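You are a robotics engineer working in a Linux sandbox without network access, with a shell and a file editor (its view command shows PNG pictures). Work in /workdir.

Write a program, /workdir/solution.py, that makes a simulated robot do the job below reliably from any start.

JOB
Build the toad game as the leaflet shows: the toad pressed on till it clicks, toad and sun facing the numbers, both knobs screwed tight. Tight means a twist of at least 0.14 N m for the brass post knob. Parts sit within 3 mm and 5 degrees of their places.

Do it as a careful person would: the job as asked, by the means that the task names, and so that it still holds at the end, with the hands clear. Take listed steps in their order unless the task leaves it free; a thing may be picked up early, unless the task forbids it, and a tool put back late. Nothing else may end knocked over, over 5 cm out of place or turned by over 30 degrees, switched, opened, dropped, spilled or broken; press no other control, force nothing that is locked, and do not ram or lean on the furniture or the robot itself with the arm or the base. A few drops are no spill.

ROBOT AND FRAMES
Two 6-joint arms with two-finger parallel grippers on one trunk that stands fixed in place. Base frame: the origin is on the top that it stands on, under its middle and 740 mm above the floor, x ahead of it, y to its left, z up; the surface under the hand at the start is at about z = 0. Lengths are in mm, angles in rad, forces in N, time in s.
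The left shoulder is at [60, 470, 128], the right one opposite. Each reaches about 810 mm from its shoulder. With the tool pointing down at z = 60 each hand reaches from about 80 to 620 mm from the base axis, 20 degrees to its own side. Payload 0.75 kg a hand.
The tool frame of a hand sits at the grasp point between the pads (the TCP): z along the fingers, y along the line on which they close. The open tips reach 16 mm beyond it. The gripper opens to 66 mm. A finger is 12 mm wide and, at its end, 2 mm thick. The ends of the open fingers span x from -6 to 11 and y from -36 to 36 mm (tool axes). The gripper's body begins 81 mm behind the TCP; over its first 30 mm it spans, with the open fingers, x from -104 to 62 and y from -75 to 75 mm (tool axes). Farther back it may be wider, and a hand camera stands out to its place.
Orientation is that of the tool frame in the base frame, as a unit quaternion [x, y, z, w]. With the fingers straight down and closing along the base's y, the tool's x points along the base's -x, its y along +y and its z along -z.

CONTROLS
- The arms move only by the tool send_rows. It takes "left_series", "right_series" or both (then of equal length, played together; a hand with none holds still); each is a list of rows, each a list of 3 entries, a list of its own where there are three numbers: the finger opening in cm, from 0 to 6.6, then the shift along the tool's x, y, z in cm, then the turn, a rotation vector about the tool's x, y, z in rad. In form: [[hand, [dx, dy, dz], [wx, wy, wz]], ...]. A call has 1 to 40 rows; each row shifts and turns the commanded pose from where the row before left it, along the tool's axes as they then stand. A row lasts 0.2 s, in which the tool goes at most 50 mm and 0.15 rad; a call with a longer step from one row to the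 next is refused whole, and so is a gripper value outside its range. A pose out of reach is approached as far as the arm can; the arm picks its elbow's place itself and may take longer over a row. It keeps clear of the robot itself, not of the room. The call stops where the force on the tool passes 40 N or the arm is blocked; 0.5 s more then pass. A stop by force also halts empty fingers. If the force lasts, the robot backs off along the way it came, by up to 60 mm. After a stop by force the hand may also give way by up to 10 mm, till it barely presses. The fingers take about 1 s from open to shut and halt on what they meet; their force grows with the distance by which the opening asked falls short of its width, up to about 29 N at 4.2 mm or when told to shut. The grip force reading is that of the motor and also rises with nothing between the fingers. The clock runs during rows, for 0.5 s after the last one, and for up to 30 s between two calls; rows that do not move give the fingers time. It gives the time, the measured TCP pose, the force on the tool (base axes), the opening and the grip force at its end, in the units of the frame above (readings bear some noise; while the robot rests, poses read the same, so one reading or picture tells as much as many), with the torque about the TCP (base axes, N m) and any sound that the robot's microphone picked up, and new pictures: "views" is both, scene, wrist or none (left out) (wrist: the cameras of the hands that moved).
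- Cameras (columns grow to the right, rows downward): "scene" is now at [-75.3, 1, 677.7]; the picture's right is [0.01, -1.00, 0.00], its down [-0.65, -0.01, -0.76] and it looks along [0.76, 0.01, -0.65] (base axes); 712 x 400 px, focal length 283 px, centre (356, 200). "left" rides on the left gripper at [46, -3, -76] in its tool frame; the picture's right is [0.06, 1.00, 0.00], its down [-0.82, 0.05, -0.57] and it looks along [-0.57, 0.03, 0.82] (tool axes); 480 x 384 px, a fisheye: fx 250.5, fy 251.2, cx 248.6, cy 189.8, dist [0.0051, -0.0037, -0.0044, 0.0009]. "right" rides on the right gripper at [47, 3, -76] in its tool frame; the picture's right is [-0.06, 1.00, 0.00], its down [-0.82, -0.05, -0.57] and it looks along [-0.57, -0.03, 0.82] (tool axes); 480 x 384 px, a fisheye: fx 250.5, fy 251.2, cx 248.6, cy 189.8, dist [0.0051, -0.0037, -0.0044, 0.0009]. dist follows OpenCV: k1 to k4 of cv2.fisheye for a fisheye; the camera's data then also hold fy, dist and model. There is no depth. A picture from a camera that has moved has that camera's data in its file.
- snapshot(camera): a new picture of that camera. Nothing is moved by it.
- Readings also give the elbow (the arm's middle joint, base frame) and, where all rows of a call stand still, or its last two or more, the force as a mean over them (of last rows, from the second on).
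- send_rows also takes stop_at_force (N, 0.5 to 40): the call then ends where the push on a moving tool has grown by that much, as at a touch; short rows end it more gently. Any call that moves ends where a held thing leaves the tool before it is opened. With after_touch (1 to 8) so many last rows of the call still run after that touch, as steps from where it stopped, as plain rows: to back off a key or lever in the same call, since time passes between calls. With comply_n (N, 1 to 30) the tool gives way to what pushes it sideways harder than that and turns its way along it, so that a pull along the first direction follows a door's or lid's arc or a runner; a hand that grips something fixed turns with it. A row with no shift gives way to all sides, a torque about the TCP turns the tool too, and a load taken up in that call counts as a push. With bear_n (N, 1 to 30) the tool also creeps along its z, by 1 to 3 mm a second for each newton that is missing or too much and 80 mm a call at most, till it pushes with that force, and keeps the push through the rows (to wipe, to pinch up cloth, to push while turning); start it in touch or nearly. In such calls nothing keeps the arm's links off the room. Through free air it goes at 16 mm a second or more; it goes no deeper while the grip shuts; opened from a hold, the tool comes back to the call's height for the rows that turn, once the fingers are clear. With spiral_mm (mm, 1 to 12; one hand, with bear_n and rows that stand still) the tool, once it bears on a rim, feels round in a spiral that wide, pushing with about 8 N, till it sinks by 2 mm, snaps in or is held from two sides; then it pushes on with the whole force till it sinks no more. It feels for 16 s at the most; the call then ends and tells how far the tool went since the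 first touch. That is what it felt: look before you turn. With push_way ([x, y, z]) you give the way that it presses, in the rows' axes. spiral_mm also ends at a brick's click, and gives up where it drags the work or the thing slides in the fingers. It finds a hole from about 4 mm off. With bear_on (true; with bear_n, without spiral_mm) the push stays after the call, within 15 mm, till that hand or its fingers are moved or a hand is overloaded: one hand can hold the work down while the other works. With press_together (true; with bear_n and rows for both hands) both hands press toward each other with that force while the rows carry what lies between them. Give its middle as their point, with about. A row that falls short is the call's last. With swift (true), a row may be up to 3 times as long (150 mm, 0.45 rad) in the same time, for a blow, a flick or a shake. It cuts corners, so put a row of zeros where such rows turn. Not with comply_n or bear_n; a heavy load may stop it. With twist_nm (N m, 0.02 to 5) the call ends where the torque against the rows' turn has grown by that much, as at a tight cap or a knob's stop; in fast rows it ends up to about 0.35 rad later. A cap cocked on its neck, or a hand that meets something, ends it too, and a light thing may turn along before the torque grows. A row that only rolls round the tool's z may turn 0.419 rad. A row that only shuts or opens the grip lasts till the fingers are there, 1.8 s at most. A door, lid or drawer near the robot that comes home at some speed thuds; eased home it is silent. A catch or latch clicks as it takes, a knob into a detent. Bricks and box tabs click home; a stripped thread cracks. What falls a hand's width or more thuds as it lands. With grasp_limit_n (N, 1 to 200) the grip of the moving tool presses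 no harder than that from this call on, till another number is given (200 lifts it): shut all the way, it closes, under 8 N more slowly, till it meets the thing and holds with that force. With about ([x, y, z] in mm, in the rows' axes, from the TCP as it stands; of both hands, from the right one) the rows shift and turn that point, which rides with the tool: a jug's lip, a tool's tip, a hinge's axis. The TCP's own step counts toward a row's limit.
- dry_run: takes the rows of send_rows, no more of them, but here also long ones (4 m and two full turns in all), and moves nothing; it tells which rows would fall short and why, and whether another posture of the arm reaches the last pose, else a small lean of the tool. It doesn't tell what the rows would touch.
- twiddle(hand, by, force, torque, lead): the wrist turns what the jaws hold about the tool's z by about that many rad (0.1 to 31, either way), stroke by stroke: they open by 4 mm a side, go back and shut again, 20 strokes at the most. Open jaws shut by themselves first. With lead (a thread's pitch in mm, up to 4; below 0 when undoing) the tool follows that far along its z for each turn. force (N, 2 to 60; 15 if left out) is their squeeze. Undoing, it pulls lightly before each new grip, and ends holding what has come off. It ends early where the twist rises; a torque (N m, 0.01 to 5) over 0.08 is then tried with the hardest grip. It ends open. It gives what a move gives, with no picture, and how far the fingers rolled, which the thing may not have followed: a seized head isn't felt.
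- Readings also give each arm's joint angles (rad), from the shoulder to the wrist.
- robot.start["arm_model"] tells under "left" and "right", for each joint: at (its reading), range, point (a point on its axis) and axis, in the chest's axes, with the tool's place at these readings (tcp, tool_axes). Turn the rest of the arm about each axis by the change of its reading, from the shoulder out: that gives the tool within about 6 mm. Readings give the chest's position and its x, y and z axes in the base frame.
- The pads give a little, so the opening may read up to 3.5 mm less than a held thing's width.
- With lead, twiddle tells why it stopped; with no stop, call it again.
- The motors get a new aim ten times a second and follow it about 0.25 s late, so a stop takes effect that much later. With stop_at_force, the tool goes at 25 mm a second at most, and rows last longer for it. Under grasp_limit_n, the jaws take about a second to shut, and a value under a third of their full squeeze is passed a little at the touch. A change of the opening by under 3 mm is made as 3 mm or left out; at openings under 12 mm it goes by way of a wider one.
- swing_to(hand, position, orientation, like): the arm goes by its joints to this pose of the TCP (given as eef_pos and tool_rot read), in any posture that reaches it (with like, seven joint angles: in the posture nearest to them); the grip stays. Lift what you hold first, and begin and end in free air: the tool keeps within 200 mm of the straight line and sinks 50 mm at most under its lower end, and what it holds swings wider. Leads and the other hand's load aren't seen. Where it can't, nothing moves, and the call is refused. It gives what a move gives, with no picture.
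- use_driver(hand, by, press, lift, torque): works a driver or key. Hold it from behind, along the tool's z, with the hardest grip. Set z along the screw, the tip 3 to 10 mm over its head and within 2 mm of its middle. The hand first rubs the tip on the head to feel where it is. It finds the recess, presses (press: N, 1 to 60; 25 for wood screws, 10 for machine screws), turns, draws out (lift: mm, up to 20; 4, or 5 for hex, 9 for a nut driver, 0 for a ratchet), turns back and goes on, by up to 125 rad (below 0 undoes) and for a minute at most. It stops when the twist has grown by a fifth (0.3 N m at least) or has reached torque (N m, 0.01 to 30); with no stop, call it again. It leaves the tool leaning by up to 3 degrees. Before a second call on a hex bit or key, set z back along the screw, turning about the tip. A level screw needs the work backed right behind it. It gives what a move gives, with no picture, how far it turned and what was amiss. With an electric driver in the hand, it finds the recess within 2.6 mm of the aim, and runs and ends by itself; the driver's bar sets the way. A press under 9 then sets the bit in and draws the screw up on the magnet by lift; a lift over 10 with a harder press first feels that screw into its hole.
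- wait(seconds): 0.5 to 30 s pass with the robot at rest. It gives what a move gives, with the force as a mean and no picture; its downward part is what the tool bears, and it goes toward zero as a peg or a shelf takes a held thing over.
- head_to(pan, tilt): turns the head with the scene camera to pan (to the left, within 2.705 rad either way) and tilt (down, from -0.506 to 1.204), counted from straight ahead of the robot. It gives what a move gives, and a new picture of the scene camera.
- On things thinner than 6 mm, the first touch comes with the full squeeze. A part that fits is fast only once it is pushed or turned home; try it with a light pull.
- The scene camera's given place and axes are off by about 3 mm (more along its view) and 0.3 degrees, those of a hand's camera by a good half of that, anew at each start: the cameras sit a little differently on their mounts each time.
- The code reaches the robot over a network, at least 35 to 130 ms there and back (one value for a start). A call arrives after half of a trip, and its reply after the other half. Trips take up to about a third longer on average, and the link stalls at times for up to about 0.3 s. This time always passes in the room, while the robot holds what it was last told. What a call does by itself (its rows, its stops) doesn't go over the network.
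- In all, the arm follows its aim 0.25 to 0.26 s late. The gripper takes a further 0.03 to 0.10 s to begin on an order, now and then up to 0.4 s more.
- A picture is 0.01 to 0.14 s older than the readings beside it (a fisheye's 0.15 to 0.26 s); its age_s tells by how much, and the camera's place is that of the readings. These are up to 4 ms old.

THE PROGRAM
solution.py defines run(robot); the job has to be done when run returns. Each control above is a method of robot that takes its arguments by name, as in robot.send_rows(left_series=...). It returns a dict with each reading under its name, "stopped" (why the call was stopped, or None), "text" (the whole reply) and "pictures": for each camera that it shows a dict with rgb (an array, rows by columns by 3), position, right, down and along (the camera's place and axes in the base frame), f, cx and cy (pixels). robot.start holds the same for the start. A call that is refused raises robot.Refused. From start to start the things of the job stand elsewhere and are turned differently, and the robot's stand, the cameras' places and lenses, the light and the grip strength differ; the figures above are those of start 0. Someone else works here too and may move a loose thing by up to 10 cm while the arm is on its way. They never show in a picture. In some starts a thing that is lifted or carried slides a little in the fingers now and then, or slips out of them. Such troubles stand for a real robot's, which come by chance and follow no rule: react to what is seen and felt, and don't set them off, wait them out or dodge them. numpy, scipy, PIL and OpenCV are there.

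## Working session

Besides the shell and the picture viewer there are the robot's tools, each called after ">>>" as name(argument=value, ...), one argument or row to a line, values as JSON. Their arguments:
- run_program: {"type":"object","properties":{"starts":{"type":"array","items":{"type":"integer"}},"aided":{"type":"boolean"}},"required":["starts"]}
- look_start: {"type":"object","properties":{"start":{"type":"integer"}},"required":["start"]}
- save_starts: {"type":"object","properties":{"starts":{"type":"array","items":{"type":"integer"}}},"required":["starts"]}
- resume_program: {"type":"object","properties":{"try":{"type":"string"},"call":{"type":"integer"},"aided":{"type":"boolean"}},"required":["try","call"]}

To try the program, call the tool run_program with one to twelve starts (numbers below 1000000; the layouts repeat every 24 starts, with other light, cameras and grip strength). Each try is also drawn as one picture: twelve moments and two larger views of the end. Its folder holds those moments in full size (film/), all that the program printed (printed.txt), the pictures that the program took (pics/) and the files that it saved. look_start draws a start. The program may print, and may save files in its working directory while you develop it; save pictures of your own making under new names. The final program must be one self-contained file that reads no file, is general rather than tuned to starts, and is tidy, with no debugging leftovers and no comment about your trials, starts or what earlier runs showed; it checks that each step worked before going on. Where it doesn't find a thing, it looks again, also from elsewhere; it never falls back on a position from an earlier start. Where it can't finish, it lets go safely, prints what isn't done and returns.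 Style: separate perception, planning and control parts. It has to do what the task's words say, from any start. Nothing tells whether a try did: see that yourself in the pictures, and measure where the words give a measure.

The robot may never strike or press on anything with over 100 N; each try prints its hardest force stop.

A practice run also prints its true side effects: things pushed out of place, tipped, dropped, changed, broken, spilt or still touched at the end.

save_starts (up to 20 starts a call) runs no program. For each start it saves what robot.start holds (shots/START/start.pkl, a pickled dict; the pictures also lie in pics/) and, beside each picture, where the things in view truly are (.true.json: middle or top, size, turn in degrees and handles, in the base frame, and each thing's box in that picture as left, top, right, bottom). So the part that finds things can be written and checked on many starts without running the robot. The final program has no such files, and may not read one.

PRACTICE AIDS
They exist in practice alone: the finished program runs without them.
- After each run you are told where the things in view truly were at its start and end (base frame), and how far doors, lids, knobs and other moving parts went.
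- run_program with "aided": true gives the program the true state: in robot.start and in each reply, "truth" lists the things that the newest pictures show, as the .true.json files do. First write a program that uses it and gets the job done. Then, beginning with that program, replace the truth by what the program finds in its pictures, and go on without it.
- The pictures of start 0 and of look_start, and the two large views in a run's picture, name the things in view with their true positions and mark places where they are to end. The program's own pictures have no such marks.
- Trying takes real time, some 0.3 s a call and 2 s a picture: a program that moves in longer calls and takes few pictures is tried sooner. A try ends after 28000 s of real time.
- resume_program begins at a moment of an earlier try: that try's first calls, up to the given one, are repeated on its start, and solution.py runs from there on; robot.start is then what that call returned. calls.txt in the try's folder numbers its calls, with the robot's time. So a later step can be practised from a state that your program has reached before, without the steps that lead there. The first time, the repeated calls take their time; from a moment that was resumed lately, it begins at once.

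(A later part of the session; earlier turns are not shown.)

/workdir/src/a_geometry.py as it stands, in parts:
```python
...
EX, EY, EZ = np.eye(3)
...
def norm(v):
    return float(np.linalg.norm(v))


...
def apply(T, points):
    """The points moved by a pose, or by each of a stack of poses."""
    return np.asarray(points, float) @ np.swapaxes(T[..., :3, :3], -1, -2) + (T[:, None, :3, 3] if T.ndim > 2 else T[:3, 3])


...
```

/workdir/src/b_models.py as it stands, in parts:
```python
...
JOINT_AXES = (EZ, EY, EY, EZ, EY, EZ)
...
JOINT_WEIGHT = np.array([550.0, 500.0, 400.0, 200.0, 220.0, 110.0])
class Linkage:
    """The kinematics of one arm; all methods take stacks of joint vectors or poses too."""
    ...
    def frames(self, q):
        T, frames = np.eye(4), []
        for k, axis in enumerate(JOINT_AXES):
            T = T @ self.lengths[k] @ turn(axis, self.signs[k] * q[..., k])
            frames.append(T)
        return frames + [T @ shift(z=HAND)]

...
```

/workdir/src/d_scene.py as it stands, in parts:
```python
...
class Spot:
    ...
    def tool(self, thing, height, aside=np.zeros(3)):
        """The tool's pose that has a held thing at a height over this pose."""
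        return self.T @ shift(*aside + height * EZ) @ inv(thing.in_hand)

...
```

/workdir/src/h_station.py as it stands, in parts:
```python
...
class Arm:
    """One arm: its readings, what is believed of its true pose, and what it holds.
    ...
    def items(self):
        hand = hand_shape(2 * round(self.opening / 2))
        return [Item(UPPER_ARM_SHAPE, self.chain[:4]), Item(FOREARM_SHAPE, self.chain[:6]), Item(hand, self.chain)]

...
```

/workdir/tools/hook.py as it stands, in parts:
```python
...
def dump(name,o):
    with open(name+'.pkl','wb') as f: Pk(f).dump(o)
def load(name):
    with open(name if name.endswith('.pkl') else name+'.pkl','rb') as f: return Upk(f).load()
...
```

```bash
cd /workdir; cat > /tmp/t5.py <<'E'
exec(open('/workdir/tools/mv.py').read())
np.set_printoptions(precision=1,linewidth=220)
D=pickle.load(open('runs/040_start100/lag.pkl','rb'))
Ls=[Linkage([60,470,128]),Linkage([60,-470,128])]
def levers(L,q):
    F=L.frames(q); pts=[F[2][:3,3],F[4][:3,3],apply(F[5],np.array([0,0,70.]))]
    out=[]
    for k in range(6):
        ax=L.signs[k]*F[k][:3,:3]@JOINT_AXES[k]; o=F[k][:3,3]
        out.append([ax@np.cross(p-o,-EZ) if k<lim else 0 for p,lim in zip(pts,(2,3,6))])
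    return np.array(out)
rows=[]
for i,d in enumerate(D[1:],1):
    for a in (0,1):
        r=d['reads'][:,a]; prev=D[i-1]['reads'][-1,a]; c=d['courses'][a][-1]
        rows.append(dict(a=a,i=i,lag=(r-c)*1e3,mv=(r[-1]-prev)*1e3,want=(d['goals'][a]-prev)*1e3,lev=levers(Ls[a],r[-1]),long=d['kind']=='long',n=len(d['courses'][a])))
for a in (0,1):
  for j in range(6):
    for s in (-1,1):
        R=[r for r in rows if r['a']==a and r['mv'][j]*s>2 and r['want'][j]*s>0]
        for t in (0,3):
            y=np.array([r['lag'][t,j] for r in R]); X=np.array([[1,r['lev'][j,2]/100] for r in R]); 
            b=np.linalg.lstsq(X,y,rcond=None)[0]
            print('arm',a,'j',j,'dir %2d n %3d t%d'%(s,len(R),t),'mean %6.1f sd %4.1f'%(y.mean(),y.std()),'fit',b,'res %.1f'%(y-X@b).std(),end='   ')
        print('lever %.0f..%.0f'%(100*X[:,1].min(),100*X[:,1].max()))
pickle.dump(rows,open('/tmp/rows.pkl','wb'))
E
python3 /tmp/t5.py
```

```text
arm 0 j 0 dir -1 n  37 t0 mean    2.1 sd  1.8 fit [2.1 0. ] res 1.8   arm 0 j 0 dir -1 n  37 t3 mean    1.5 sd  1.7 fit [1.5 0. ] res 1.7   lever 0..0
arm 0 j 0 dir  1 n  27 t0 mean   -4.0 sd  2.0 fit [-4.  0.] res 2.0   arm 0 j 0 dir  1 n  27 t3 mean   -3.2 sd  1.7 fit [-3.2  0. ] res 1.7   lever 0..0
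arm 0 j 1 dir -1 n  48 t0 mean   27.7 sd  5.6 fit [-4.1  8.5] res 2.1   arm 0 j 1 dir -1 n  48 t3 mean   25.7 sd  5.6 fit [-5.7  8.4] res 2.1   lever 284..472
arm 0 j 1 dir  1 n  50 t0 mean    6.8 sd  2.4 fit [0.9 1.4] res 2.2   arm 0 j 1 dir  1 n  50 t3 mean    7.9 sd  2.1 fit [0.5 1.8] res 1.9   lever 287..485
arm 0 j 2 dir -1 n  51 t0 mean   12.7 sd  3.9 fit [-6.9  6.6] res 3.8   arm 0 j 2 dir -1 n  51 t3 mean    9.9 sd  3.6 fit [-8.1  6. ] res 3.4   lever 268..329
arm 0 j 2 dir  1 n  48 t0 mean   -3.3 sd  3.0 fit [-15.6   4.1] res 2.9   arm 0 j 2 dir  1 n  48 t3 mean   -0.8 sd  2.8 fit [-16.5   5.3] res 2.7   lever 268..330
arm 0 j 3 dir -1 n  39 t0 mean    2.4 sd  2.5 fit [2.2 8.9] res 2.0   arm 0 j 3 dir -1 n  39 t3 mean    1.4 sd  2.5 fit [1.3 6.9] res 2.2   lever -29..25
arm 0 j 3 dir  1 n  40 t0 mean   -2.5 sd  2.8 fit [-2.7 11.6] res 2.0   arm 0 j 3 dir  1 n  40 t3 mean   -2.1 sd  2.6 fit [-2.2 10.3] res 2.0   lever -33..24
arm 0 j 4 dir -1 n  44 t0 mean    4.9 sd  2.4 fit [4.7 7.3] res 2.3   arm 0 j 4 dir -1 n  44 t3 mean    3.4 sd  2.2 fit [3.3 4.7] res 2.2   lever -14..30
arm 0 j 4 dir  1 n  45 t0 mean   -1.2 sd  3.3 fit [-1.3 -4. ] res 3.3   arm 0 j 4 dir  1 n  45 t3 mean   -0.0 sd  3.1 fit [0.  0.6] res 3.1   lever -29..29
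arm 0 j 5 dir -1 n  33 t0 mean    1.6 sd  3.1 fit [1.6 0. ] res 3.1   arm 0 j 5 dir -1 n  33 t3 mean    1.5 sd  2.6 fit [1.5 0. ] res 2.6   lever -0..0
arm 0 j 5 dir  1 n  47 t0 mean   -3.6 sd  3.3 fit [-3.6 -0. ] res 3.3   arm 0 j 5 dir  1 n  47 t3 mean   -2.9 sd  3.3 fit [-2.9 -0. ] res 3.3   lever -0..0
arm 1 j 0 dir -1 n  42 t0 mean    3.0 sd  2.0 fit [3. 0.] res 2.0   arm 1 j 0 dir -1 n  42 t3 mean    2.5 sd  2.1 fit [2.5 0. ] res 2.1   lever 0..0
arm 1 j 0 dir  1 n  41 t0 mean   -2.8 sd  2.0 fit [-2.8  0. ] res 2.0   arm 1 j 0 dir  1 n  41 t3 mean   -2.3 sd  1.9 fit [-2.3  0. ] res 1.9   lever 0..0
arm 1 j 1 dir -1 n  47 t0 mean   23.9 sd  4.4 fit [-6.5  8.6] res 2.1   arm 1 j 1 dir -1 n  47 t3 mean   21.6 sd  4.2 fit [-6.7  8. ] res 2.2   lever 288..432
arm 1 j 1 dir  1 n  34 t0 mean    3.4 sd  2.4 fit [-7.2  2.9] res 1.9   arm 1 j 1 dir  1 n  34 t3 mean    4.5 sd  2.1 fit [-5.7  2.7] res 1.7   lever 277..453
arm 1 j 2 dir -1 n  54 t0 mean   13.9 sd  3.1 fit [-17.3  10.3] res 2.9   arm 1 j 2 dir -1 n  54 t3 mean   11.4 sd  3.1 fit [-19.5  10.2] res 2.9   lever 290..334
arm 1 j 2 dir  1 n  49 t0 mean   -0.3 sd  2.7 fit [-14.8   4.8] res 2.6   arm 1 j 2 dir  1 n  49 t3 mean    2.2 sd  2.6 fit [-7.9  3.3] res 2.6   lever 291..334
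arm 1 j 3 dir -1 n  46 t0 mean    2.0 sd  2.9 fit [2.7 9.2] res 2.6   arm 1 j 3 dir -1 n  46 t3 mean    1.4 sd  3.2 fit [ 2.2 10.2] res 2.8   lever -23..24
arm 1 j 3 dir  1 n  44 t0 mean   -3.4 sd  3.2 fit [-3.   9.5] res 2.9   arm 1 j 3 dir  1 n  44 t3 mean   -2.8 sd  3.3 fit [-2.4  8.7] res 2.9   lever -25..23
arm 1 j 4 dir -1 n  40 t0 mean    5.2 sd  3.4 fit [4.9 5.8] res 3.3   arm 1 j 4 dir -1 n  40 t3 mean    3.8 sd  3.2 fit [3.4 7.8] res 3.0   lever -8..37
arm 1 j 4 dir  1 n  51 t0 mean   -1.6 sd  3.2 fit [-1.7  1.2] res 3.2   arm 1 j 4 dir  1 n  51 t3 mean   -0.7 sd  2.9 fit [-0.9  3.2] res 2.8   lever -9..37
arm 1 j 5 dir -1 n  44 t0 mean    1.8 sd  3.3 fit [1.8 0. ] res 3.3   arm 1 j 5 dir -1 n  44 t3 mean    1.4 sd  3.2 fit [1.4 0. ] res 3.2   lever -0..0
arm 1 j 5 dir  1 n  43 t0 mean   -3.8 sd  3.1 fit [-3.8  0. ] res 3.1   arm 1 j 5 dir  1 n  43 t3 mean   -3.5 sd  3.5 fit [-3.5  0. ] res 3.5   lever -0..0
```

```bash
cd /workdir; cat > /tmp/t6.py <<'E'
exec(open('/tmp/t5.py').read().split('for a in (0,1):\n  for j')[0])
def ev(pred,label,t=2,tl=0):
    E={'long':[],'first':[],'small':[]}
    for a in (0,1):
        st={}
        for r in [r for r in rows if r['a']==a]:
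            d=D[r['i']]; q=d['reads'][-1,a]; way=np.sign(r['want'])*(np.abs(r['want'])*JOINT_WEIGHT/1e3>0.15)
            moved_=(r['mv']*way>0.8)
            p=pred(st,r,way,None); e=np.where(moved_,r['lag'][t]-p,0)
            pred(st,r,way*moved_,np.where(moved_,r['lag'][tl]-p,0))
            E['long' if r['long'] else 'first' if d['kind']==20 else 'small'].append(norm(Ls[a].tool(q+e/1e3)[:3,3]-Ls[a].tool(q)[:3,3]))
    print(label.ljust(40),{k:'%.2f/%.2f'%(np.sqrt(np.mean(np.square(v))),np.percentile(v,90)) for k,v in E.items()})
def old(st,r,way,miss):
    l=st.setdefault('l',1e3*np.array([Arm.SAG+Arm.FRICTION,Arm.SAG-Arm.FRICTION]))
    if miss is None: return np.where(way>0,l[1],l[0])
    l+=0.5*np.clip(miss,-12,12)*np.array([way<0,way>0])
def model(r,F=(2.6,2.6,2.0,2.0,2.2,2.5)):
    lv=r['lev'][:,2]/100
    sag=np.array([0,4.1*lv[1],2.0*lv[2],9*lv[3],1.5+4*lv[4],0]); fr=np.array(F)*[1,lv[1],lv[2],1,1,1]
    return sag,fr
def mk(g,gf,gl=1.0,creep=0):
    def f(st,r,way,miss):
        b=st.setdefault('b',np.zeros(6)); k=st.setdefault('k',np.zeros(6)); sag,fr=model(r)
        if miss is None:
            if r['long']: b*=gl
            return sag+b-way*(fr+k)
        miss=miss+creep*way*np.array([.6,1.4,2,.7,1,.3])
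        b+=g*miss; k-=gf*way*miss
    return f
ev(old,'old'); ev(old,'old learn late',2,1)
ev(mk(0,0),'model')
for g in (0.3,0.5,0.7,1):
    for gf in (0,0.15):
        ev(mk(g,gf,0.7),f'g{g} gf{gf} t0'); ev(mk(g,gf,0.7,1),f'g{g} gf{gf} t0+creep');ev(mk(g,gf,0.7),f'g{g} gf{gf} t1',2,1)
E
python3 /tmp/t6.py
```

```text
old                                      {'long': '1.99/3.11', 'first': '2.16/3.55', 'small': '1.36/2.13'}
old learn late                           {'long': '1.80/3.01', 'first': '2.05/3.42', 'small': '1.24/1.91'}
model                                    {'long': '1.15/1.50', 'first': '1.15/1.57', 'small': '1.07/1.55'}
g0.3 gf0 t0                              {'long': '1.14/1.66', 'first': '1.01/1.50', 'small': '0.91/1.34'}
g0.3 gf0 t0+creep                        {'long': '1.12/1.57', 'first': '1.03/1.60', 'small': '0.90/1.39'}
g0.3 gf0 t1                              {'long': '1.11/1.48', 'first': '1.02/1.55', 'small': '0.88/1.34'}
g0.3 gf0.15 t0                           {'long': '1.39/2.04', 'first': '1.23/1.70', 'small': '1.11/1.67'}
g0.3 gf0.15 t0+creep                     {'long': '1.14/1.82', 'first': '1.02/1.44', 'small': '0.96/1.42'}
g0.3 gf0.15 t1                           {'long': '1.13/1.71', 'first': '1.02/1.56', 'small': '0.96/1.44'}
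g0.5 gf0 t0                              {'long': '1.24/1.82', 'first': '1.04/1.46', 'small': '1.00/1.54'}
g0.5 gf0 t0+creep                        {'long': '1.18/1.68', 'first': '1.09/1.60', 'small': '0.96/1.48'}
g0.5 gf0 t1                              {'long': '1.17/1.69', 'first': '1.06/1.61', 'small': '0.95/1.40'}
g0.5 gf0.15 t0                           {'long': '1.43/2.20', 'first': '1.27/1.72', 'small': '1.17/1.77'}
g0.5 gf0.15 t0+creep                     {'long': '1.21/1.89', 'first': '1.05/1.46', 'small': '1.04/1.60'}
g0.5 gf0.15 t1                           {'long': '1.19/1.81', 'first': '1.05/1.53', 'small': '1.04/1.57'}
g0.7 gf0 t0                              {'long': '1.32/1.98', 'first': '1.08/1.45', 'small': '1.13/1.74'}
g0.7 gf0 t0+creep                        {'long': '1.22/1.81', 'first': '1.18/1.64', 'small': '1.06/1.64'}
g0.7 gf0 t1                              {'long': '1.21/1.81', 'first': '1.12/1.74', 'small': '1.06/1.68'}
g0.7 gf0.15 t0                           {'long': '1.47/2.20', 'first': '1.37/1.95', 'small': '1.28/1.92'}
g0.7 gf0.15 t0+creep                     {'long': '1.27/1.94', 'first': '1.13/1.55', 'small': '1.15/1.71'}
g0.7 gf0.15 t1                           {'long': '1.24/1.83', 'first': '1.10/1.55', 'small': '1.17/1.76'}
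g1 gf0 t0                                {'long': '1.42/2.04', 'first': '1.22/1.63', 'small': '1.41/2.07'}
g1 gf0 t0+creep                          {'long': '1.25/1.82', 'first': '1.38/1.83', 'small': '1.28/1.98'}
g1 gf0 t1                                {'long': '1.27/1.78', 'first': '1.27/1.86', 'small': '1.30/2.05'}
g1 gf0.15 t0                             {'long': '1.54/2.17', 'first': '1.60/2.28', 'small': '1.53/2.22'}
g1 gf0.15 t0+creep                       {'long': '1.37/2.18', 'first': '1.37/1.85', 'small': '1.44/2.15'}
g1 gf0.15 t1                             {'long': '1.33/1.90', 'first': '1.28/1.75', 'small': '1.50/2.38'}
```

```bash
cd /workdir; wc -l src/*; ls tools; ls runs | tail -20
```

```text
   300 src/a_geometry.py
   205 src/b_models.py
   365 src/c_vision.py
   310 src/d_scene.py
   149 src/e_kinematics.py
   215 src/f_planner.py
   243 src/g_routes.py
   262 src/h_station.py
   446 src/i_skills.py
   122 src/j_job.py
  2617 total
__pycache__
all.sh
build.py
crop.py
dev.py
ed.py
hook.py
kin.py
m1.py
m2.py
m3.py
m4.py
m5.py
m6.py
m7.py
m8.py
mm.py
mont.py
mv.py
old_geometry.py
old_vision.py
plot.py
sim.py
t1.py
t10.py
t11.py
t12.py
t13.py
t14.py
t15.py
t16.py
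t17.py
t18.py
t19.py
t2.py
t20.py
t21.py
t22.py
t23.py
t24.py
t25.py
t26.py
t27.py
t28.py
t3.py
t30.py
t4.py
t5.py
t6.py
t7.py
t8.py
t9.py
tab.py
x_drag.py
x_err.py
x_fit.py
x_fric.py
x_full.py
x_k2.py
x_k3.py
x_knob.py
x_lag.py
x_model.py
x_r.py
x_survey.py
023_start0
024_start0
025_start0
026_start0
027_start0
028_start0
029_start0
030_start0
031_start0
032_start0
033_start0
034_start0
035_start0
036_start0
037_start115
037_start97
038_start97
039_start100
039_start106
040_start100
```

```bash
cd /workdir; cat src/h_station.py
```

```text
# =============================================================================
# CONTROL: the arms and cameras
# =============================================================================
class Arm:
    """One arm: its readings, what is believed of its true pose, and what it holds.

    The true pose follows from the read joint angles, their constant errors, and a drift that holds
    near the posture in which it was last seen. Postures are true joint angles.
    """
    SAG = 1e-3 * np.array([0, 19, 8, 0, 1, 0])
    FRICTION = 1e-3 * np.array([3.0, 13, 9, 4.2, 4.5, 3.5])
    DRIFT_MM, DRIFT_DEG, DRIFT_REACH, DRIFT_SHARED = 2.0, 0.5, 350.0, 45.0

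    def __init__(self, side, start):
        self.side = side
        self.linkage = Linkage(np.add(start["chest position"], start["arm_model"][side]["point"][1]))
        self.errors = [Link(np.eye(4)) for _ in JOINT_AXES]
        self.picture, self.commanded, self.adrift = Picture(start["pictures"][side]), self.reported(start), True
        self.nominal_mount = inv(self.commanded) @ self.picture.reported
        self.mount, self.drift = Link(self.nominal_mount), Link(np.eye(4))
        self.lags = np.array([self.SAG + self.FRICTION, self.SAG - self.FRICTION])
        self.read, self.drift_origin, self.anchor = np.zeros(6), np.zeros(6), (np.zeros(6), np.eye(4))
        self.asked, self.load, self.tare, self._blinds = OPEN, None, np.eye(4), {}
        self.note(start)

    def reported(self, reply):
        return pose(Rotation.from_quat(reply[self.side + "_tool_rot"]).as_matrix(), reply[self.side + "_eef_pos"])

    def note(self, reply):
        self.opening, self.force = reply[self.side + "_grip_width"], np.array(reply[self.side + "_force"])
        self.reading = self.reported(reply)
        self.twist = -self.reading[:3, 2] @ reply[self.side + "_ft_torque"]
        self.note_pose(self.reading @ self.tare)

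    def note_picture(self, picture):
        """The camera's place is given more finely than the tool's, so later readings are counted from it."""
        self.tare = inv(self.reading) @ picture.reported @ inv(self.nominal_mount)
        self.note_pose(self.reading @ self.tare)

    def note_pose(self, T):
        read = self.linkage.joints(T, limited=False)
        if joint_distance(read, self.read) < 0.15:
            return
        drift, self.read = self.drift_at(read + self.offsets), read
        if joint_distance(self.posture, self.drift_origin) > self.DRIFT_SHARED:
            self.drift, self.drift_origin = Link(drift), self.posture
        joints = [Link(length @ turn(axis, angle)) for length, axis, angle in zip(self.linkage.lengths, JOINT_AXES, self.linkage.signs * read)]
        self.chain = [*itertools.chain(*zip(joints, self.errors)), Link(shift(z=HAND)), self.drift]

    @property
    def offsets(self):
        return self.linkage.signs * [rotvec(link.T) @ axis for link, axis in zip(self.errors, JOINT_AXES)]

    @property
    def posture(self):
        return self.read + self.offsets

    @property
    def T(self):
        return chain_pose(self.chain)

    def _kept(self, posture):
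        return math.exp(-(joint_distance(posture, self.anchor[0]) / self.DRIFT_REACH) ** 2)

    def drift_at(self, posture):
        if self.drift.covariance.any():
            self.anchor = (self.posture, self.drift.T)
        return blend(np.eye(4), self.anchor[1], self._kept(posture))

    @property
    def free(self):
        doubt = math.sqrt(1 - 0.85 * self._kept(self.posture) ** 2) if not self.drift.covariance.any() else 1.0
        return {self.drift: (self.DRIFT_MM * doubt, self.DRIFT_DEG * doubt)}

    def posture_for(self, T):
        """The posture that brings the tool truly to a pose."""
        rough = self.linkage.joints(T, limited=False)
        return self.linkage.joints(T @ inv(self.drift_at(rough)), limited=False)

    def figure(self, without=()):
        opening = max(self.opening, self.asked)
        if self.load is None or self.load in without:
            return Figure(self.linkage, opening)
        return Figure(self.linkage, opening, self.load.shape, self.load.in_hand)

    def items(self):
        hand = hand_shape(2 * round(self.opening / 2))
        return [Item(UPPER_ARM_SHAPE, self.chain[:4]), Item(FOREARM_SHAPE, self.chain[:6]), Item(hand, self.chain)]

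    def blind(self):
        """Where the fingers stand in the picture of the hand's camera."""
        key = round(self.opening)
        if key not in self._blinds:
            fingers = Item(Shape(finger_solids(key), 8.0), [])
            depth = View(self.picture, [self.mount]).depth_map([fingers], step=2)
            self._blinds[key] = cv2.dilate(np.isfinite(depth).astype(np.uint8), np.ones((9, 9), np.uint8))
        return self._blinds[key]

    def commands(self, postures):
        """The poses to command so that the joints, which lag by their friction, pass through these postures."""
        lag = self.read - self.linkage.joints(self.commanded, limited=False)
        rest, self.ways, course = self.read, np.zeros(6), []
        for goal in postures - self.offsets:
            moving = np.abs(goal - rest) * JOINT_WEIGHT > 0.15
            self.ways = np.where(moving, np.sign(goal - rest), self.ways)
            lag = np.where(moving, np.where(goal > rest, self.lags[1], self.lags[0]), lag)
            rest = np.where(moving, goal, rest)
            course.append(rest - lag)
        return self.linkage.tool(np.array(course))

    def learn(self, goal):
        """Corrects the joints' lags by how far a free move has missed its goal."""
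        miss = np.clip(self.posture - goal, -0.012, 0.012)
        self.lags += 0.5 * miss * np.array([self.ways < 0, self.ways > 0])


def eased(effort):
    """The shares of a move that are done after each row, for a move that would take so many rows at full pace."""
    count = max(1, math.floor(effort))
    while True:
        k = np.arange(count)
        speeds = np.minimum(1, np.minimum(k + 1, count - k) / 3)
        if speeds.sum() >= effort:
            return np.cumsum(speeds) / speeds.sum()
        count += 1


class Station:
    """The robot: it plays motions and takes views."""
    MM_PER_RAD, CALM_S = 290.0, 0.5

    def __init__(self, robot, scene):
        self.robot, self.scene = robot, scene
        self.arms = [Arm(side, robot.start) for side in ("left", "right")]
        self.head, self.whites, self.swaying, self.sounds = Link(np.eye(4)), {}, False, ""

    def order(self, control, **arguments):
        """Calls a control of the robot and notes its readings."""
        try:
            reply = getattr(self.robot, control)(**arguments)
        except self.robot.Refused as refusal:
            raise Trouble(f"the robot refused {control}: {refusal}") from None
        self.swaying = True
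        self.sounds += "".join(line for line in reply["text"].splitlines() if line.startswith("heard"))
        for arm in self.arms:
            arm.note(reply)
        return reply

    def check_loads(self):
        """Notices when the fingers have lost what they held."""
        for arm in self.arms:
            thing = arm.load
            if thing is not None and thing.held and thing.carrier.arm is arm and arm.opening < 0.4 * thing.carrier.width:
                self.scene.forget(thing)
                arm.load = None
                raise Trouble(f"the {thing.kind} slipped out of the {arm.side} hand")

    def look(self, arm=None):
        """A view through a hand's camera, or through the scene camera."""
        camera = "scene" if arm is None else arm.side
        if self.swaying or any(other.load for other in self.arms):
            self.order("wait", seconds=self.CALM_S)
            self.swaying = False
            self.check_loads()
        picture = Picture(self.robot.snapshot(camera=camera)["pictures"][camera])
        if arm is not None:
            arm.note_picture(picture)
        items = [thing.as_now() for thing in self.scene.things]
        items += [item for other in self.arms if other is not arm for item in other.items()]
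        if arm is None:
            view = View(picture, [Link(picture.reported), Link(self.head.T)], items)
            view.free = {view.chain[1]: (1.0, 0.1)}
        else:
            view = View(picture, arm.chain + [arm.mount], items, arm.blind(), arm.free)
        picture.white = self.whites.get(camera, picture.white)
        self.scene.balance(view)
        self.whites[camera] = picture.white
        return view

    def play(self, courses, **options):
        """Commands the arms through poses, one a row if they are near enough; returns why they stopped short, if they did."""
        def steps(arm, poses):
            return np.round([step_between(A, B) for A, B in zip([arm.commanded, *poses], poses)], 9)

        def rows_needed(step):
            return int(max(norm(step[:3]) / 49, norm(step[3:]) / (0.147 if step[:5].any() else 0.415))) + 1

        counts = np.max([[rows_needed(step) for step in steps(arm, course)] for arm, course in courses.items()], axis=0)
        series = {arm: steps(arm, [blend(A, B, (k + 1) / count) for A, B, count in zip([arm.commanded, *course], course, counts)
                                   for k in range(count)]) for arm, course in courses.items()}
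        for first in range(0, counts.sum(), 40):
            rows = {arm.side + "_series": [[arm.asked / 10, (step[:3] / 10).tolist(), step[3:].tolist()] for step in rows[first:first + 40]]
                    for arm, rows in series.items()}
            reply = self.order("send_rows", **rows, **options)
            if reply["stopped"]:
                break
        for arm, course in courses.items():
            arm.commanded, arm.adrift = (arm.reported(reply), True) if reply["stopped"] else (course[-1], arm.adrift)
        self.check_loads()
        return reply["stopped"]

    def roll(self, arm, angle, pace, **options):
        """Turns a hand about its own axis, at a pace in rad a row; returns why it stopped short, if it did."""
        angles = np.linspace(0, angle, math.ceil(abs(angle) / pace) + 1)[1:]
        return self.play({arm: arm.commanded @ turn(EZ, angles)}, **options)

    def recentre(self, arm):
        """Makes the commanded pose known again; the hand has to be in free air."""
        goal = arm.read - arm.SAG
        T = arm.linkage.tool(goal)
        arm.adrift = False
        self.order("swing_to", hand=arm.side, position=T[:3, 3].tolist(), like=np.insert(goal, 2, 0).tolist(),
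                   orientation=Rotation.from_matrix(T[:3, :3]).as_quat().tolist())
        arm.commanded = T

    def follow(self, paths, pace=32.0, free=True, **options):
        """Moves the arms along closely spaced postures, at a pace in mm a row; returns why they stopped short."""
        efforts = []
        for arm, path in paths.items():
            tools = arm.linkage.tool(path)
            angles = Rotation.from_matrix((inv(tools[:-1]) @ tools[1:])[:, :3, :3]).magnitude()
            efforts += [np.linalg.norm(np.diff(tools[:, :3, 3], axis=0), axis=1), angles * self.MM_PER_RAD]
        marks = np.r_[0, np.cumsum(np.max(efforts, axis=0) + 1e-6)] / pace
        times = eased(marks[-1]) * marks[-1]
        courses = {arm: arm.commands(np.array([np.interp(times, marks, joint) for joint in path.T]).T) for arm, path in paths.items()}
        stopped = self.play(courses, **options)
        for arm, path in paths.items() if free and not stopped else ():
            arm.learn(path[-1])
        return stopped

    def line(self, arm, T):
        """Postures along which the tool goes straight from where it is to a pose."""
        distance, angle = gap_between(arm.T, T)
        start, goal = arm.linkage.tool(arm.posture), arm.linkage.tool(arm.posture_for(T))
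        shares = np.linspace(0, 1, 2 + int(max(distance, angle * self.MM_PER_RAD) / 5))
        return arm.linkage.joints(np.array([blend(start, goal, share) for share in shares]), limited=False)

    def settle(self, arm, T, point=PAD, tolerance=0.5, tries=4):
        """Brings the tool straight to a pose, and corrects till a point of it is there; returns by how much it misses."""
        for attempt in range(tries + 1):
            miss = max(norm(apply(arm.T, point) - apply(T, point)), 60 * gap_between(arm.T, T)[1])
            if miss < tolerance or attempt == tries:
                return miss
            if self.follow({arm: self.line(arm, T)}, pace=16.0):
                raise Trouble(f"the {arm.side} hand met something")

    def relax(self, arm):
        """Takes the strain off a hand that presses on something, without moving it."""
        if arm.adrift:
            self.recentre(arm)
        else:
            self.play({arm: [arm.linkage.tool(arm.read - arm.SAG)]})

    def bear(self, arm, force, rows=10, **options):
        """Pushes straight down with a force."""
        self.play({arm: [arm.commanded] * rows}, bear_n=force, push_way=(-arm.T[2, :3]).tolist(), **options)
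        arm.adrift = True

    def set_fingers(self, arms, opening):
        for arm in arms:
            arm.asked = opening
        self.play({arm: [arm.commanded] for arm in arms})
```

```bash
cd /workdir; sed -n 1,330p src/i_skills.py
```

```text
# =============================================================================
# CONTROL: skills, which join planning, motion and looking
# =============================================================================
class Skills:
    """The moves that all skills build on."""

    def __init__(self, station, planner):
        self.station, self.planner, self.scene, self.arms = station, planner, station.scene, station.arms

    def travel(self, arm, goal, make_room=True):
        """Takes an arm to a posture by a free path; the other arm is parked if it is in the way."""
        if arm.adrift:
            self.station.recentre(arm)
        path = self.planner.path(arm, goal)
        if path is None and make_room:
            self.park(self.planner.other(arm))
            path = self.planner.path(arm, goal)
        if path is None:
            raise Trouble(f"the {arm.side} arm finds no free path")
        if self.station.follow({arm: np.vstack([joint_line(a, b) for a, b in zip(path, path[1:])])}):
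            raise Trouble(f"the {arm.side} arm was stopped on its way")

    def park(self, arm):
        rest = arm.linkage.joints(shift(300, arm.linkage.shoulder[1], 240) @ turn(EY, math.pi))
        if joint_distance(rest, arm.posture) > 30:
            self.travel(arm, rest, make_room=False)

    def glide_to(self, arm, T, pace=16.0):
        if self.station.follow({arm: self.station.line(arm, T)}, pace):
            raise Trouble(f"the {arm.side} hand met something")

    def open_wide(self, arm):
        """Takes the fingers of an empty hand out of its camera's way."""
        if arm.load is None and arm.asked < OPEN and self.planner.obstacles(arm).clearance(Figure(arm.linkage, OPEN), arm.posture)[0] > 4:
            self.station.set_fingers([arm], OPEN)

    def let_go(self, arm, spot=None):
        """Opens a hand and draws it back; its load stays on a spot, or with the other hand."""
        thing, arm.load = arm.load, None
        if spot is not None:
            thing.pass_to(spot.base, LEANING)
        self.station.relax(arm)
        self.station.set_fingers([arm], min(max(arm.asked, arm.opening + 14 * (arm.asked == 0)), OPEN))
        self.glide_to(arm, arm.T @ shift(z=-BACK_OFF))

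    def withdraw(self, arm):
        """Takes a hand out from among the things, after something has gone wrong."""
        if arm.load is not None:
            self.station.relax(arm)
            if self.planner.obstacles().clearance(arm.figure(), arm.posture)[0] < 8:
                self.glide_to(arm, moved(arm.T, self.planner.rise(arm) * EZ), pace=8.0)
        elif arm.asked == 0 or self.planner.obstacles(arm).clearance(arm.figure(), arm.posture)[0] < 12:
            self.let_go(arm)


class Scout(Skills):
    """Finds the things."""
    HEAD_TILT = 0.93

    def survey(self):
        """Finds the large things, learns the robot's own errors from them, and looks for the small ones; returns all parts."""
        views = self.calibrate(self.overview())
        parts = self.scene.all("deck", *RACKS)
        for kinds in (("toad", "wheel", "knob", "knob"), ("bridge", "bridge")):
            area, things = HAUNTS[kinds[0]], [Thing(kind) for kind in kinds]
            near = [view for view in views if view.shows_well(self.scene.spots(*area, 20)).mean() > 0.2]
            for thing in self.seek(things, area, near):
                thing.put(shift(*np.mean(area, axis=1)))
            parts += things
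        return parts

    def overview(self):
        """Finds the large things in a view of the scene camera; if that fails, with the arms aside and the head turned otherwise."""
        for pan, tilt in ((0.0, 0.0), (0.0, -0.08), (0.12, 0.05), (-0.12, 0.05)):
            self.station.order("head_to", pan=pan, tilt=self.HEAD_TILT + tilt)
            view = self.station.look()
            try:
                self.scene.find_large_things(view)
                return view
            except Trouble as trouble:
                print(f"Trouble: {trouble}.")
            for arm in self.arms:
                self.travel(arm, arm.linkage.joints(shift(250, arm.linkage.shoulder[1], 340) @ turn(EY, math.pi)))
        raise Trouble("the large things were not found")

    def calibrate(self, overview):
        """Finds the errors of the joint readings and of the cameras' places from views of the large things."""
        views, cabinet = [overview], self.scene.one("cabinet")
        loose = {thing.link: FLAT for thing in self.scene.all(*FURNITURE)}
        loose[overview.chain[1]] = (4.0, 0.4)
        for arm, tray in zip(self.arms, self.scene.all("board tray") + self.scene.all("deck")):
            loose.update({link: (1e-3, 3 * axis + 1e-4) for link, axis in zip(arm.errors, JOINT_AXES)})
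            loose[arm.mount] = (1.8, 0.2)
            visited = []
            for landmark in (cabinet, cabinet, cabinet, tray, tray):
                visited.append(self.planner.viewpoint(arm, [landmark], (250, 300), 48, unlike=visited, tries=12))
                self.travel(arm, visited[-1])
                view = self.station.look(arm)
                view.free = {arm.drift: (arm.DRIFT_MM, arm.DRIFT_DEG)}
                arm.drift.set(np.eye(4))
                if self.scene.orient(view, landmark, arm.drift, 9 if len(visited) < 4 else 5) > 0.6:
                    views.append(view)
                    if landmark is cabinet:
                        self.scene.locate(cabinet, views[1:], combos(cabinet.T, turns(EZ, 180)), SETTLED, keep=2)
                    self.scene.refine(views, COARSE_FIT[2:], loose)
            if sum(arm.mount in view.chain for view in views) < 3:
                raise Trouble(f"the {arm.side} hand's camera does not show the things as expected")
        self.station.head.set(overview.chain[1].T)
        return views

    def seek(self, things, area, views=(), fallen=False, looks=4):
        """Looks over an area, from more and more places, till some things are found; returns those that are not."""
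        views, missing, unseen = list(views), list(things), self.scene.spots(*area, 20)
        for _ in range(looks):
            for view in views:
                unseen = unseen[~view.shows_well(unseen)]
            unseen = unseen if len(unseen) > 5 else self.scene.spots(*area, 20)
            arm = self.arms[int(unseen[:, 1].mean() < 0)]
            posture = self.planner.outlook(arm, unseen)
            if posture is None or not missing:
                break
            self.open_wide(arm)
            self.travel(arm, posture)
            views.append(self.station.look(arm))
            self.scene.refine(views[-1:], COARSE_FIT)
            missing = [thing for thing in missing if not self.scene.search(thing, views, self.scene.spots(*area, 5), fallen)]
        return missing

    def find_again(self, thing):
        """Looks for a lost thing round the place where it was last, and then all over the table."""
        near = np.clip(thing.middle[:2, None] + (-130, 130), TABLE[:, :1], TABLE[:, 1:])
        tiles = itertools.product(*(zip(cuts, cuts[1:]) for cuts in (np.linspace(*TABLE[0], 3), np.linspace(*TABLE[1], 5))))
        areas = [near, *sorted(tiles, key=lambda tile: norm(np.mean(tile, axis=1) - thing.middle[:2]))]
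        for k, area in enumerate(areas):
            if not self.seek([thing], area, [] if thing.kind in SMALL else [self.station.look()], True, 2 if k else 4):
                return
        raise Trouble(f"the {thing.kind} was not found")

    def check_table(self):
        """Makes sure that the large things stand where they are thought to, and finds those again that do not."""
        def doubtful(view):
            self.scene.refine([view], COARSE_FIT)
            return [thing for thing in self.scene.all(*FURNITURE, "leaflet") if self.scene.evidence([view], thing)[0] < 0.5]

        if doubtful(self.station.look()):
            for arm in self.arms:
                self.park(arm)
            view = self.station.look()
            for thing in doubtful(view):
                if not self.scene.find_near(thing, view) and thing.kind == "cabinet":
                    raise Trouble("the cabinet was lost from sight")


class Hauler(Skills):
    """Slides the cabinet over the table."""

    def drag(self, track, grips):
        """Slides the cabinet along a track by two of its posts."""
        station, cabinet = self.station, self.scene.one("cabinet")
        hands = list(zip(self.arms, grips))
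        station.set_fingers(self.arms, POST_OPENING)
        for arm, grip in hands:
            self.travel(arm, arm.posture_for(moved(cabinet.T @ grip, POST_RISE * EZ)))
        views = [station.look(arm) for arm in self.arms]
        self.scene.refine(views, COARSE_FIT)
        if self.scene.evidence(views, cabinet)[0] < 0.55:
            return
        for rise in (POST_RISE / 2 + 8, 0):
            if station.follow({arm: np.linspace(arm.posture, arm.posture_for(moved(cabinet.T @ grip, rise * EZ)), 8) for arm, grip in hands}, 12):
                raise Trouble("a hand met the cabinet")
        station.set_fingers(self.arms, 0)
        if all(17 < arm.opening < 30 for arm in self.arms):
            holds = [inv(track[0]) @ arm.linkage.tool(arm.posture) for arm in self.arms]
            station.follow({arm: arm.linkage.joints(track @ hold, limited=False) for arm, hold in zip(self.arms, holds)}, 16, free=False)
            ends = [arm.linkage.tool(arm.posture) @ inv(hold) for arm, hold in zip(self.arms, holds)]
            middle = blend(*ends, 0.5)
            cabinet.put(flat(*middle[:2, 3], yaw_of(middle)))
        station.set_fingers(self.arms, POST_OPENING)
        station.follow({arm: np.linspace(arm.posture, arm.posture_for(moved(arm.T, POST_RISE * EZ)), 8) for arm in self.arms}, 16)

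    def place_cabinet(self, goal):
        """Slides the cabinet to a pose, in as many pulls as that takes."""
        cabinet = self.scene.one("cabinet")
        for _ in range(7):
            distance, angle = gap_between(cabinet.T, goal)
            if distance < 9 and angle < 4 * DEG:
                return
            self.drag(*self.planner.next_pull(goal))
            view = self.station.look()
            if not self.scene.find_near(cabinet, view):
                raise Trouble("the cabinet was lost from sight")
            self.scene.refine([view], COARSE_FIT, {thing.link: FLAT for thing in self.scene.all(*FURNITURE)})
        raise Trouble("the cabinet did not come to its place")


class Fitter(Skills):
    """Takes the parts and builds them in."""

    def check_sight(self, thing, views):
        """Fits a thing, and what is round it, to new views; it must show about where it is thought to be."""
        self.scene.refine(views, COARSE_FIT)
        if thing.held and self.scene.evidence(views, thing)[0] < 0.75:
            self.scene.find_in_hand(thing, views)
            self.scene.refine(views)
        edges, colours = self.scene.evidence(views, thing)
        return edges > 0.5 and edges + 0.5 * colours > 0.72

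    def miss(self, thing, what):
        """The trouble with a thing that was not there to be taken; one that lies about counts as lost."""
        if not thing.held:
            self.scene.forget(thing)
        return Trouble(f"the {thing.kind} {what}")

    def take(self, thing, hold):
        """Closes a hand on a thing, looking at it twice on the way in."""
        arm, grasp, station, views = hold.arm, hold.grasp, self.station, []
        station.set_fingers([arm], grasp.gape)
        self.travel(arm, arm.posture_for(thing.T @ grasp.pose @ shift(z=-BACK_OFF)))
        for back in (22, 0):
            views.append(station.look(arm))
            if not self.check_sight(thing, views) or not self.scene.evidence(views[-1:], thing)[0] > 0.4:
                raise self.miss(thing, "is not where it was")
            station.settle(arm, thing.T @ grasp.pose @ shift(z=-back), tolerance=1.5 if back else 0.8, tries=1 if back else 3)
        station.set_fingers([arm], 0)
        if not 0.7 * grasp.width - 1.2 < arm.opening < grasp.width + 7:
            station.set_fingers([arm], max(grasp.gape, min(arm.opening + 8, OPEN)))
            self.let_go(arm)
            raise self.miss(thing, "was not gripped")
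        aside = (arm.T @ shift(y=apply(inv(arm.T) @ thing.T @ grasp.pose, PAD)[1]))[:3, 3] - arm.T[:3, 3]
        thing.put(moved(thing.T, -aside))
        thing.pass_to(Grip(arm), FAST)
        arm.load = thing

    def lift(self, arm):
        """Raises a hand straight up, till what it holds is clear of everything."""
        self.glide_to(arm, moved(arm.T, self.planner.rise(arm) * EZ))
        self.check_sight(arm.load, [self.station.look(arm)])

    def lower(self, thing, T, pace=4.0):
        """Lets a held thing down slowly, to where it may touch."""
        arm = thing.carrier.arm
        thing.carrier.renew()
        if self.station.follow({arm: self.station.line(arm, T)}, pace, free=False):
            raise Trouble(f"the {thing.kind} was stopped on its way down")

    def rest(self, thing, ground):
        """Sets a held thing down."""
        arm = thing.carrier.arm
        self.travel(arm, arm.posture_for(ground.tool(thing, LIFT)))
        self.check_sight(thing, [self.station.look(arm)])
        self.station.settle(arm, ground.tool(thing, 8), tolerance=1.5, tries=2)
        self.lower(thing, ground.tool(thing, -2.5))
        self.let_go(arm, ground)
        thing.put(flat(*thing.T[:2, 3], yaw_of(thing.T), ground.T[2, 3]))
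        self.scene.set_down(thing)

    def hand_over(self, thing, T, taker):
        giver = thing.carrier.arm
        self.travel(giver, giver.posture_for(T @ inv(thing.in_hand)))
        self.take(thing, taker)
        self.let_go(giver)

    def observe(self, thing, spot, height, count=2):
        """Views of a held thing over its place: through its own hand's camera, and through the other's from so many sides."""
        arm = thing.carrier.arm
        watcher, views = self.planner.other(arm), [self.station.look(arm)]
        self.check_sight(thing, views)
        self.open_wide(watcher)
        for _ in range(count):
            known = sum(edge_information(view, thing) for view in views)
            posture = self.planner.watch_post(watcher, thing, apply(spot.T, height * EZ), [arm.posture_for(spot.tool(thing, 0))], known)
            if posture is not None:
                self.travel(watcher, posture, make_room=False)
                views.append(self.station.look(watcher))
                self.scene.refine(views, COARSE_FIT)
        if not self.check_sight(thing, views):
            raise Trouble(f"the {thing.kind} has shifted in the hand")
        if self.scene.evidence(views, spot.base)[0] < 0.45:
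            raise Trouble(f"the {spot.base.kind} is not where it was")
        return views

    def watch(self, thing, earlier=()):
        """Looks through both hands' cameras, and fits what shows to these and to earlier views; returns the views that hold."""
        views = [self.station.look(arm) for arm in self.arms]
        self.scene.refine([*earlier, *views], COARSE_FIT[1:])
        if not thing.held or self.scene.evidence(views, thing)[0] > 0.48:
            return [*earlier, *views]
        if not self.check_sight(thing, views):
            raise Trouble(f"the {thing.kind} has shifted in the hand")
        return views

    def aim(self, thing, spot, height, views, aside):
        """Brings a held thing to a height over its place, as the cameras see it; returns the views so far."""
        for _ in range(3):
            self.station.settle(thing.carrier.arm, spot.tool(thing, height, aside), tolerance=0.6, tries=3)
            views = self.watch(thing, views)
            if np.abs(spot.misses(thing)[:, :2] - aside[:2]).max() < 0.9:
                break
        return views

    def pass_lip(self, thing, spot, lip, views):
        """Lowers a held thing past a height at which it may catch; where it does, it is raised and aimed anew."""
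        arm = thing.carrier.arm
        for aside in np.vstack([np.zeros((2, 3)), np.c_[ring(0.9, 6), np.zeros(6)][[0, 3, 1, 4, 2, 5]]]):
            views = self.aim(thing, spot, lip + 3, views, aside)
            self.lower(thing, spot.tool(thing, lip - 7, aside))
            views = self.watch(thing)
            if spot.misses(thing)[:, 2].max() < lip - 3.5:
                return views
            self.glide_to(arm, spot.tool(thing, lip + 6), pace=8.0)
        raise Trouble(f"the {thing.kind} does not go in")

    def insert(self, thing, spot, lips):
        """Brings a held thing into its place, past the heights at which it may catch."""
        arm = thing.carrier.arm
        self.travel(arm, arm.posture_for(spot.tool(thing, lips[0] + 15)))
        views = self.observe(thing, spot, lips[0] + 5)
        for lip in lips:
            views = self.pass_lip(thing, spot, lip, views)
        self.lower(thing, spot.tool(thing, 3.0 if thing.kind == "knob" else -2.5), pace=6.0)

    def check_seat(self, thing, spot):
        """Looks whether a part that was let go sits in its place; it is then taken as built in."""
        views = self.watch(thing)
        self.scene.locate(thing, views, np.array([thing.T, spot.T]), LEANING, keep=2)
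        if not self.check_sight(thing, views):
            raise self.miss(thing, "is not where it was let go")
        if not spot.seats(thing):
            raise Trouble(f"the {thing.kind} does not sit in its place")
        thing.pin(Spot(spot.base, thing.T) if thing.kind == "wheel" else spot)
```

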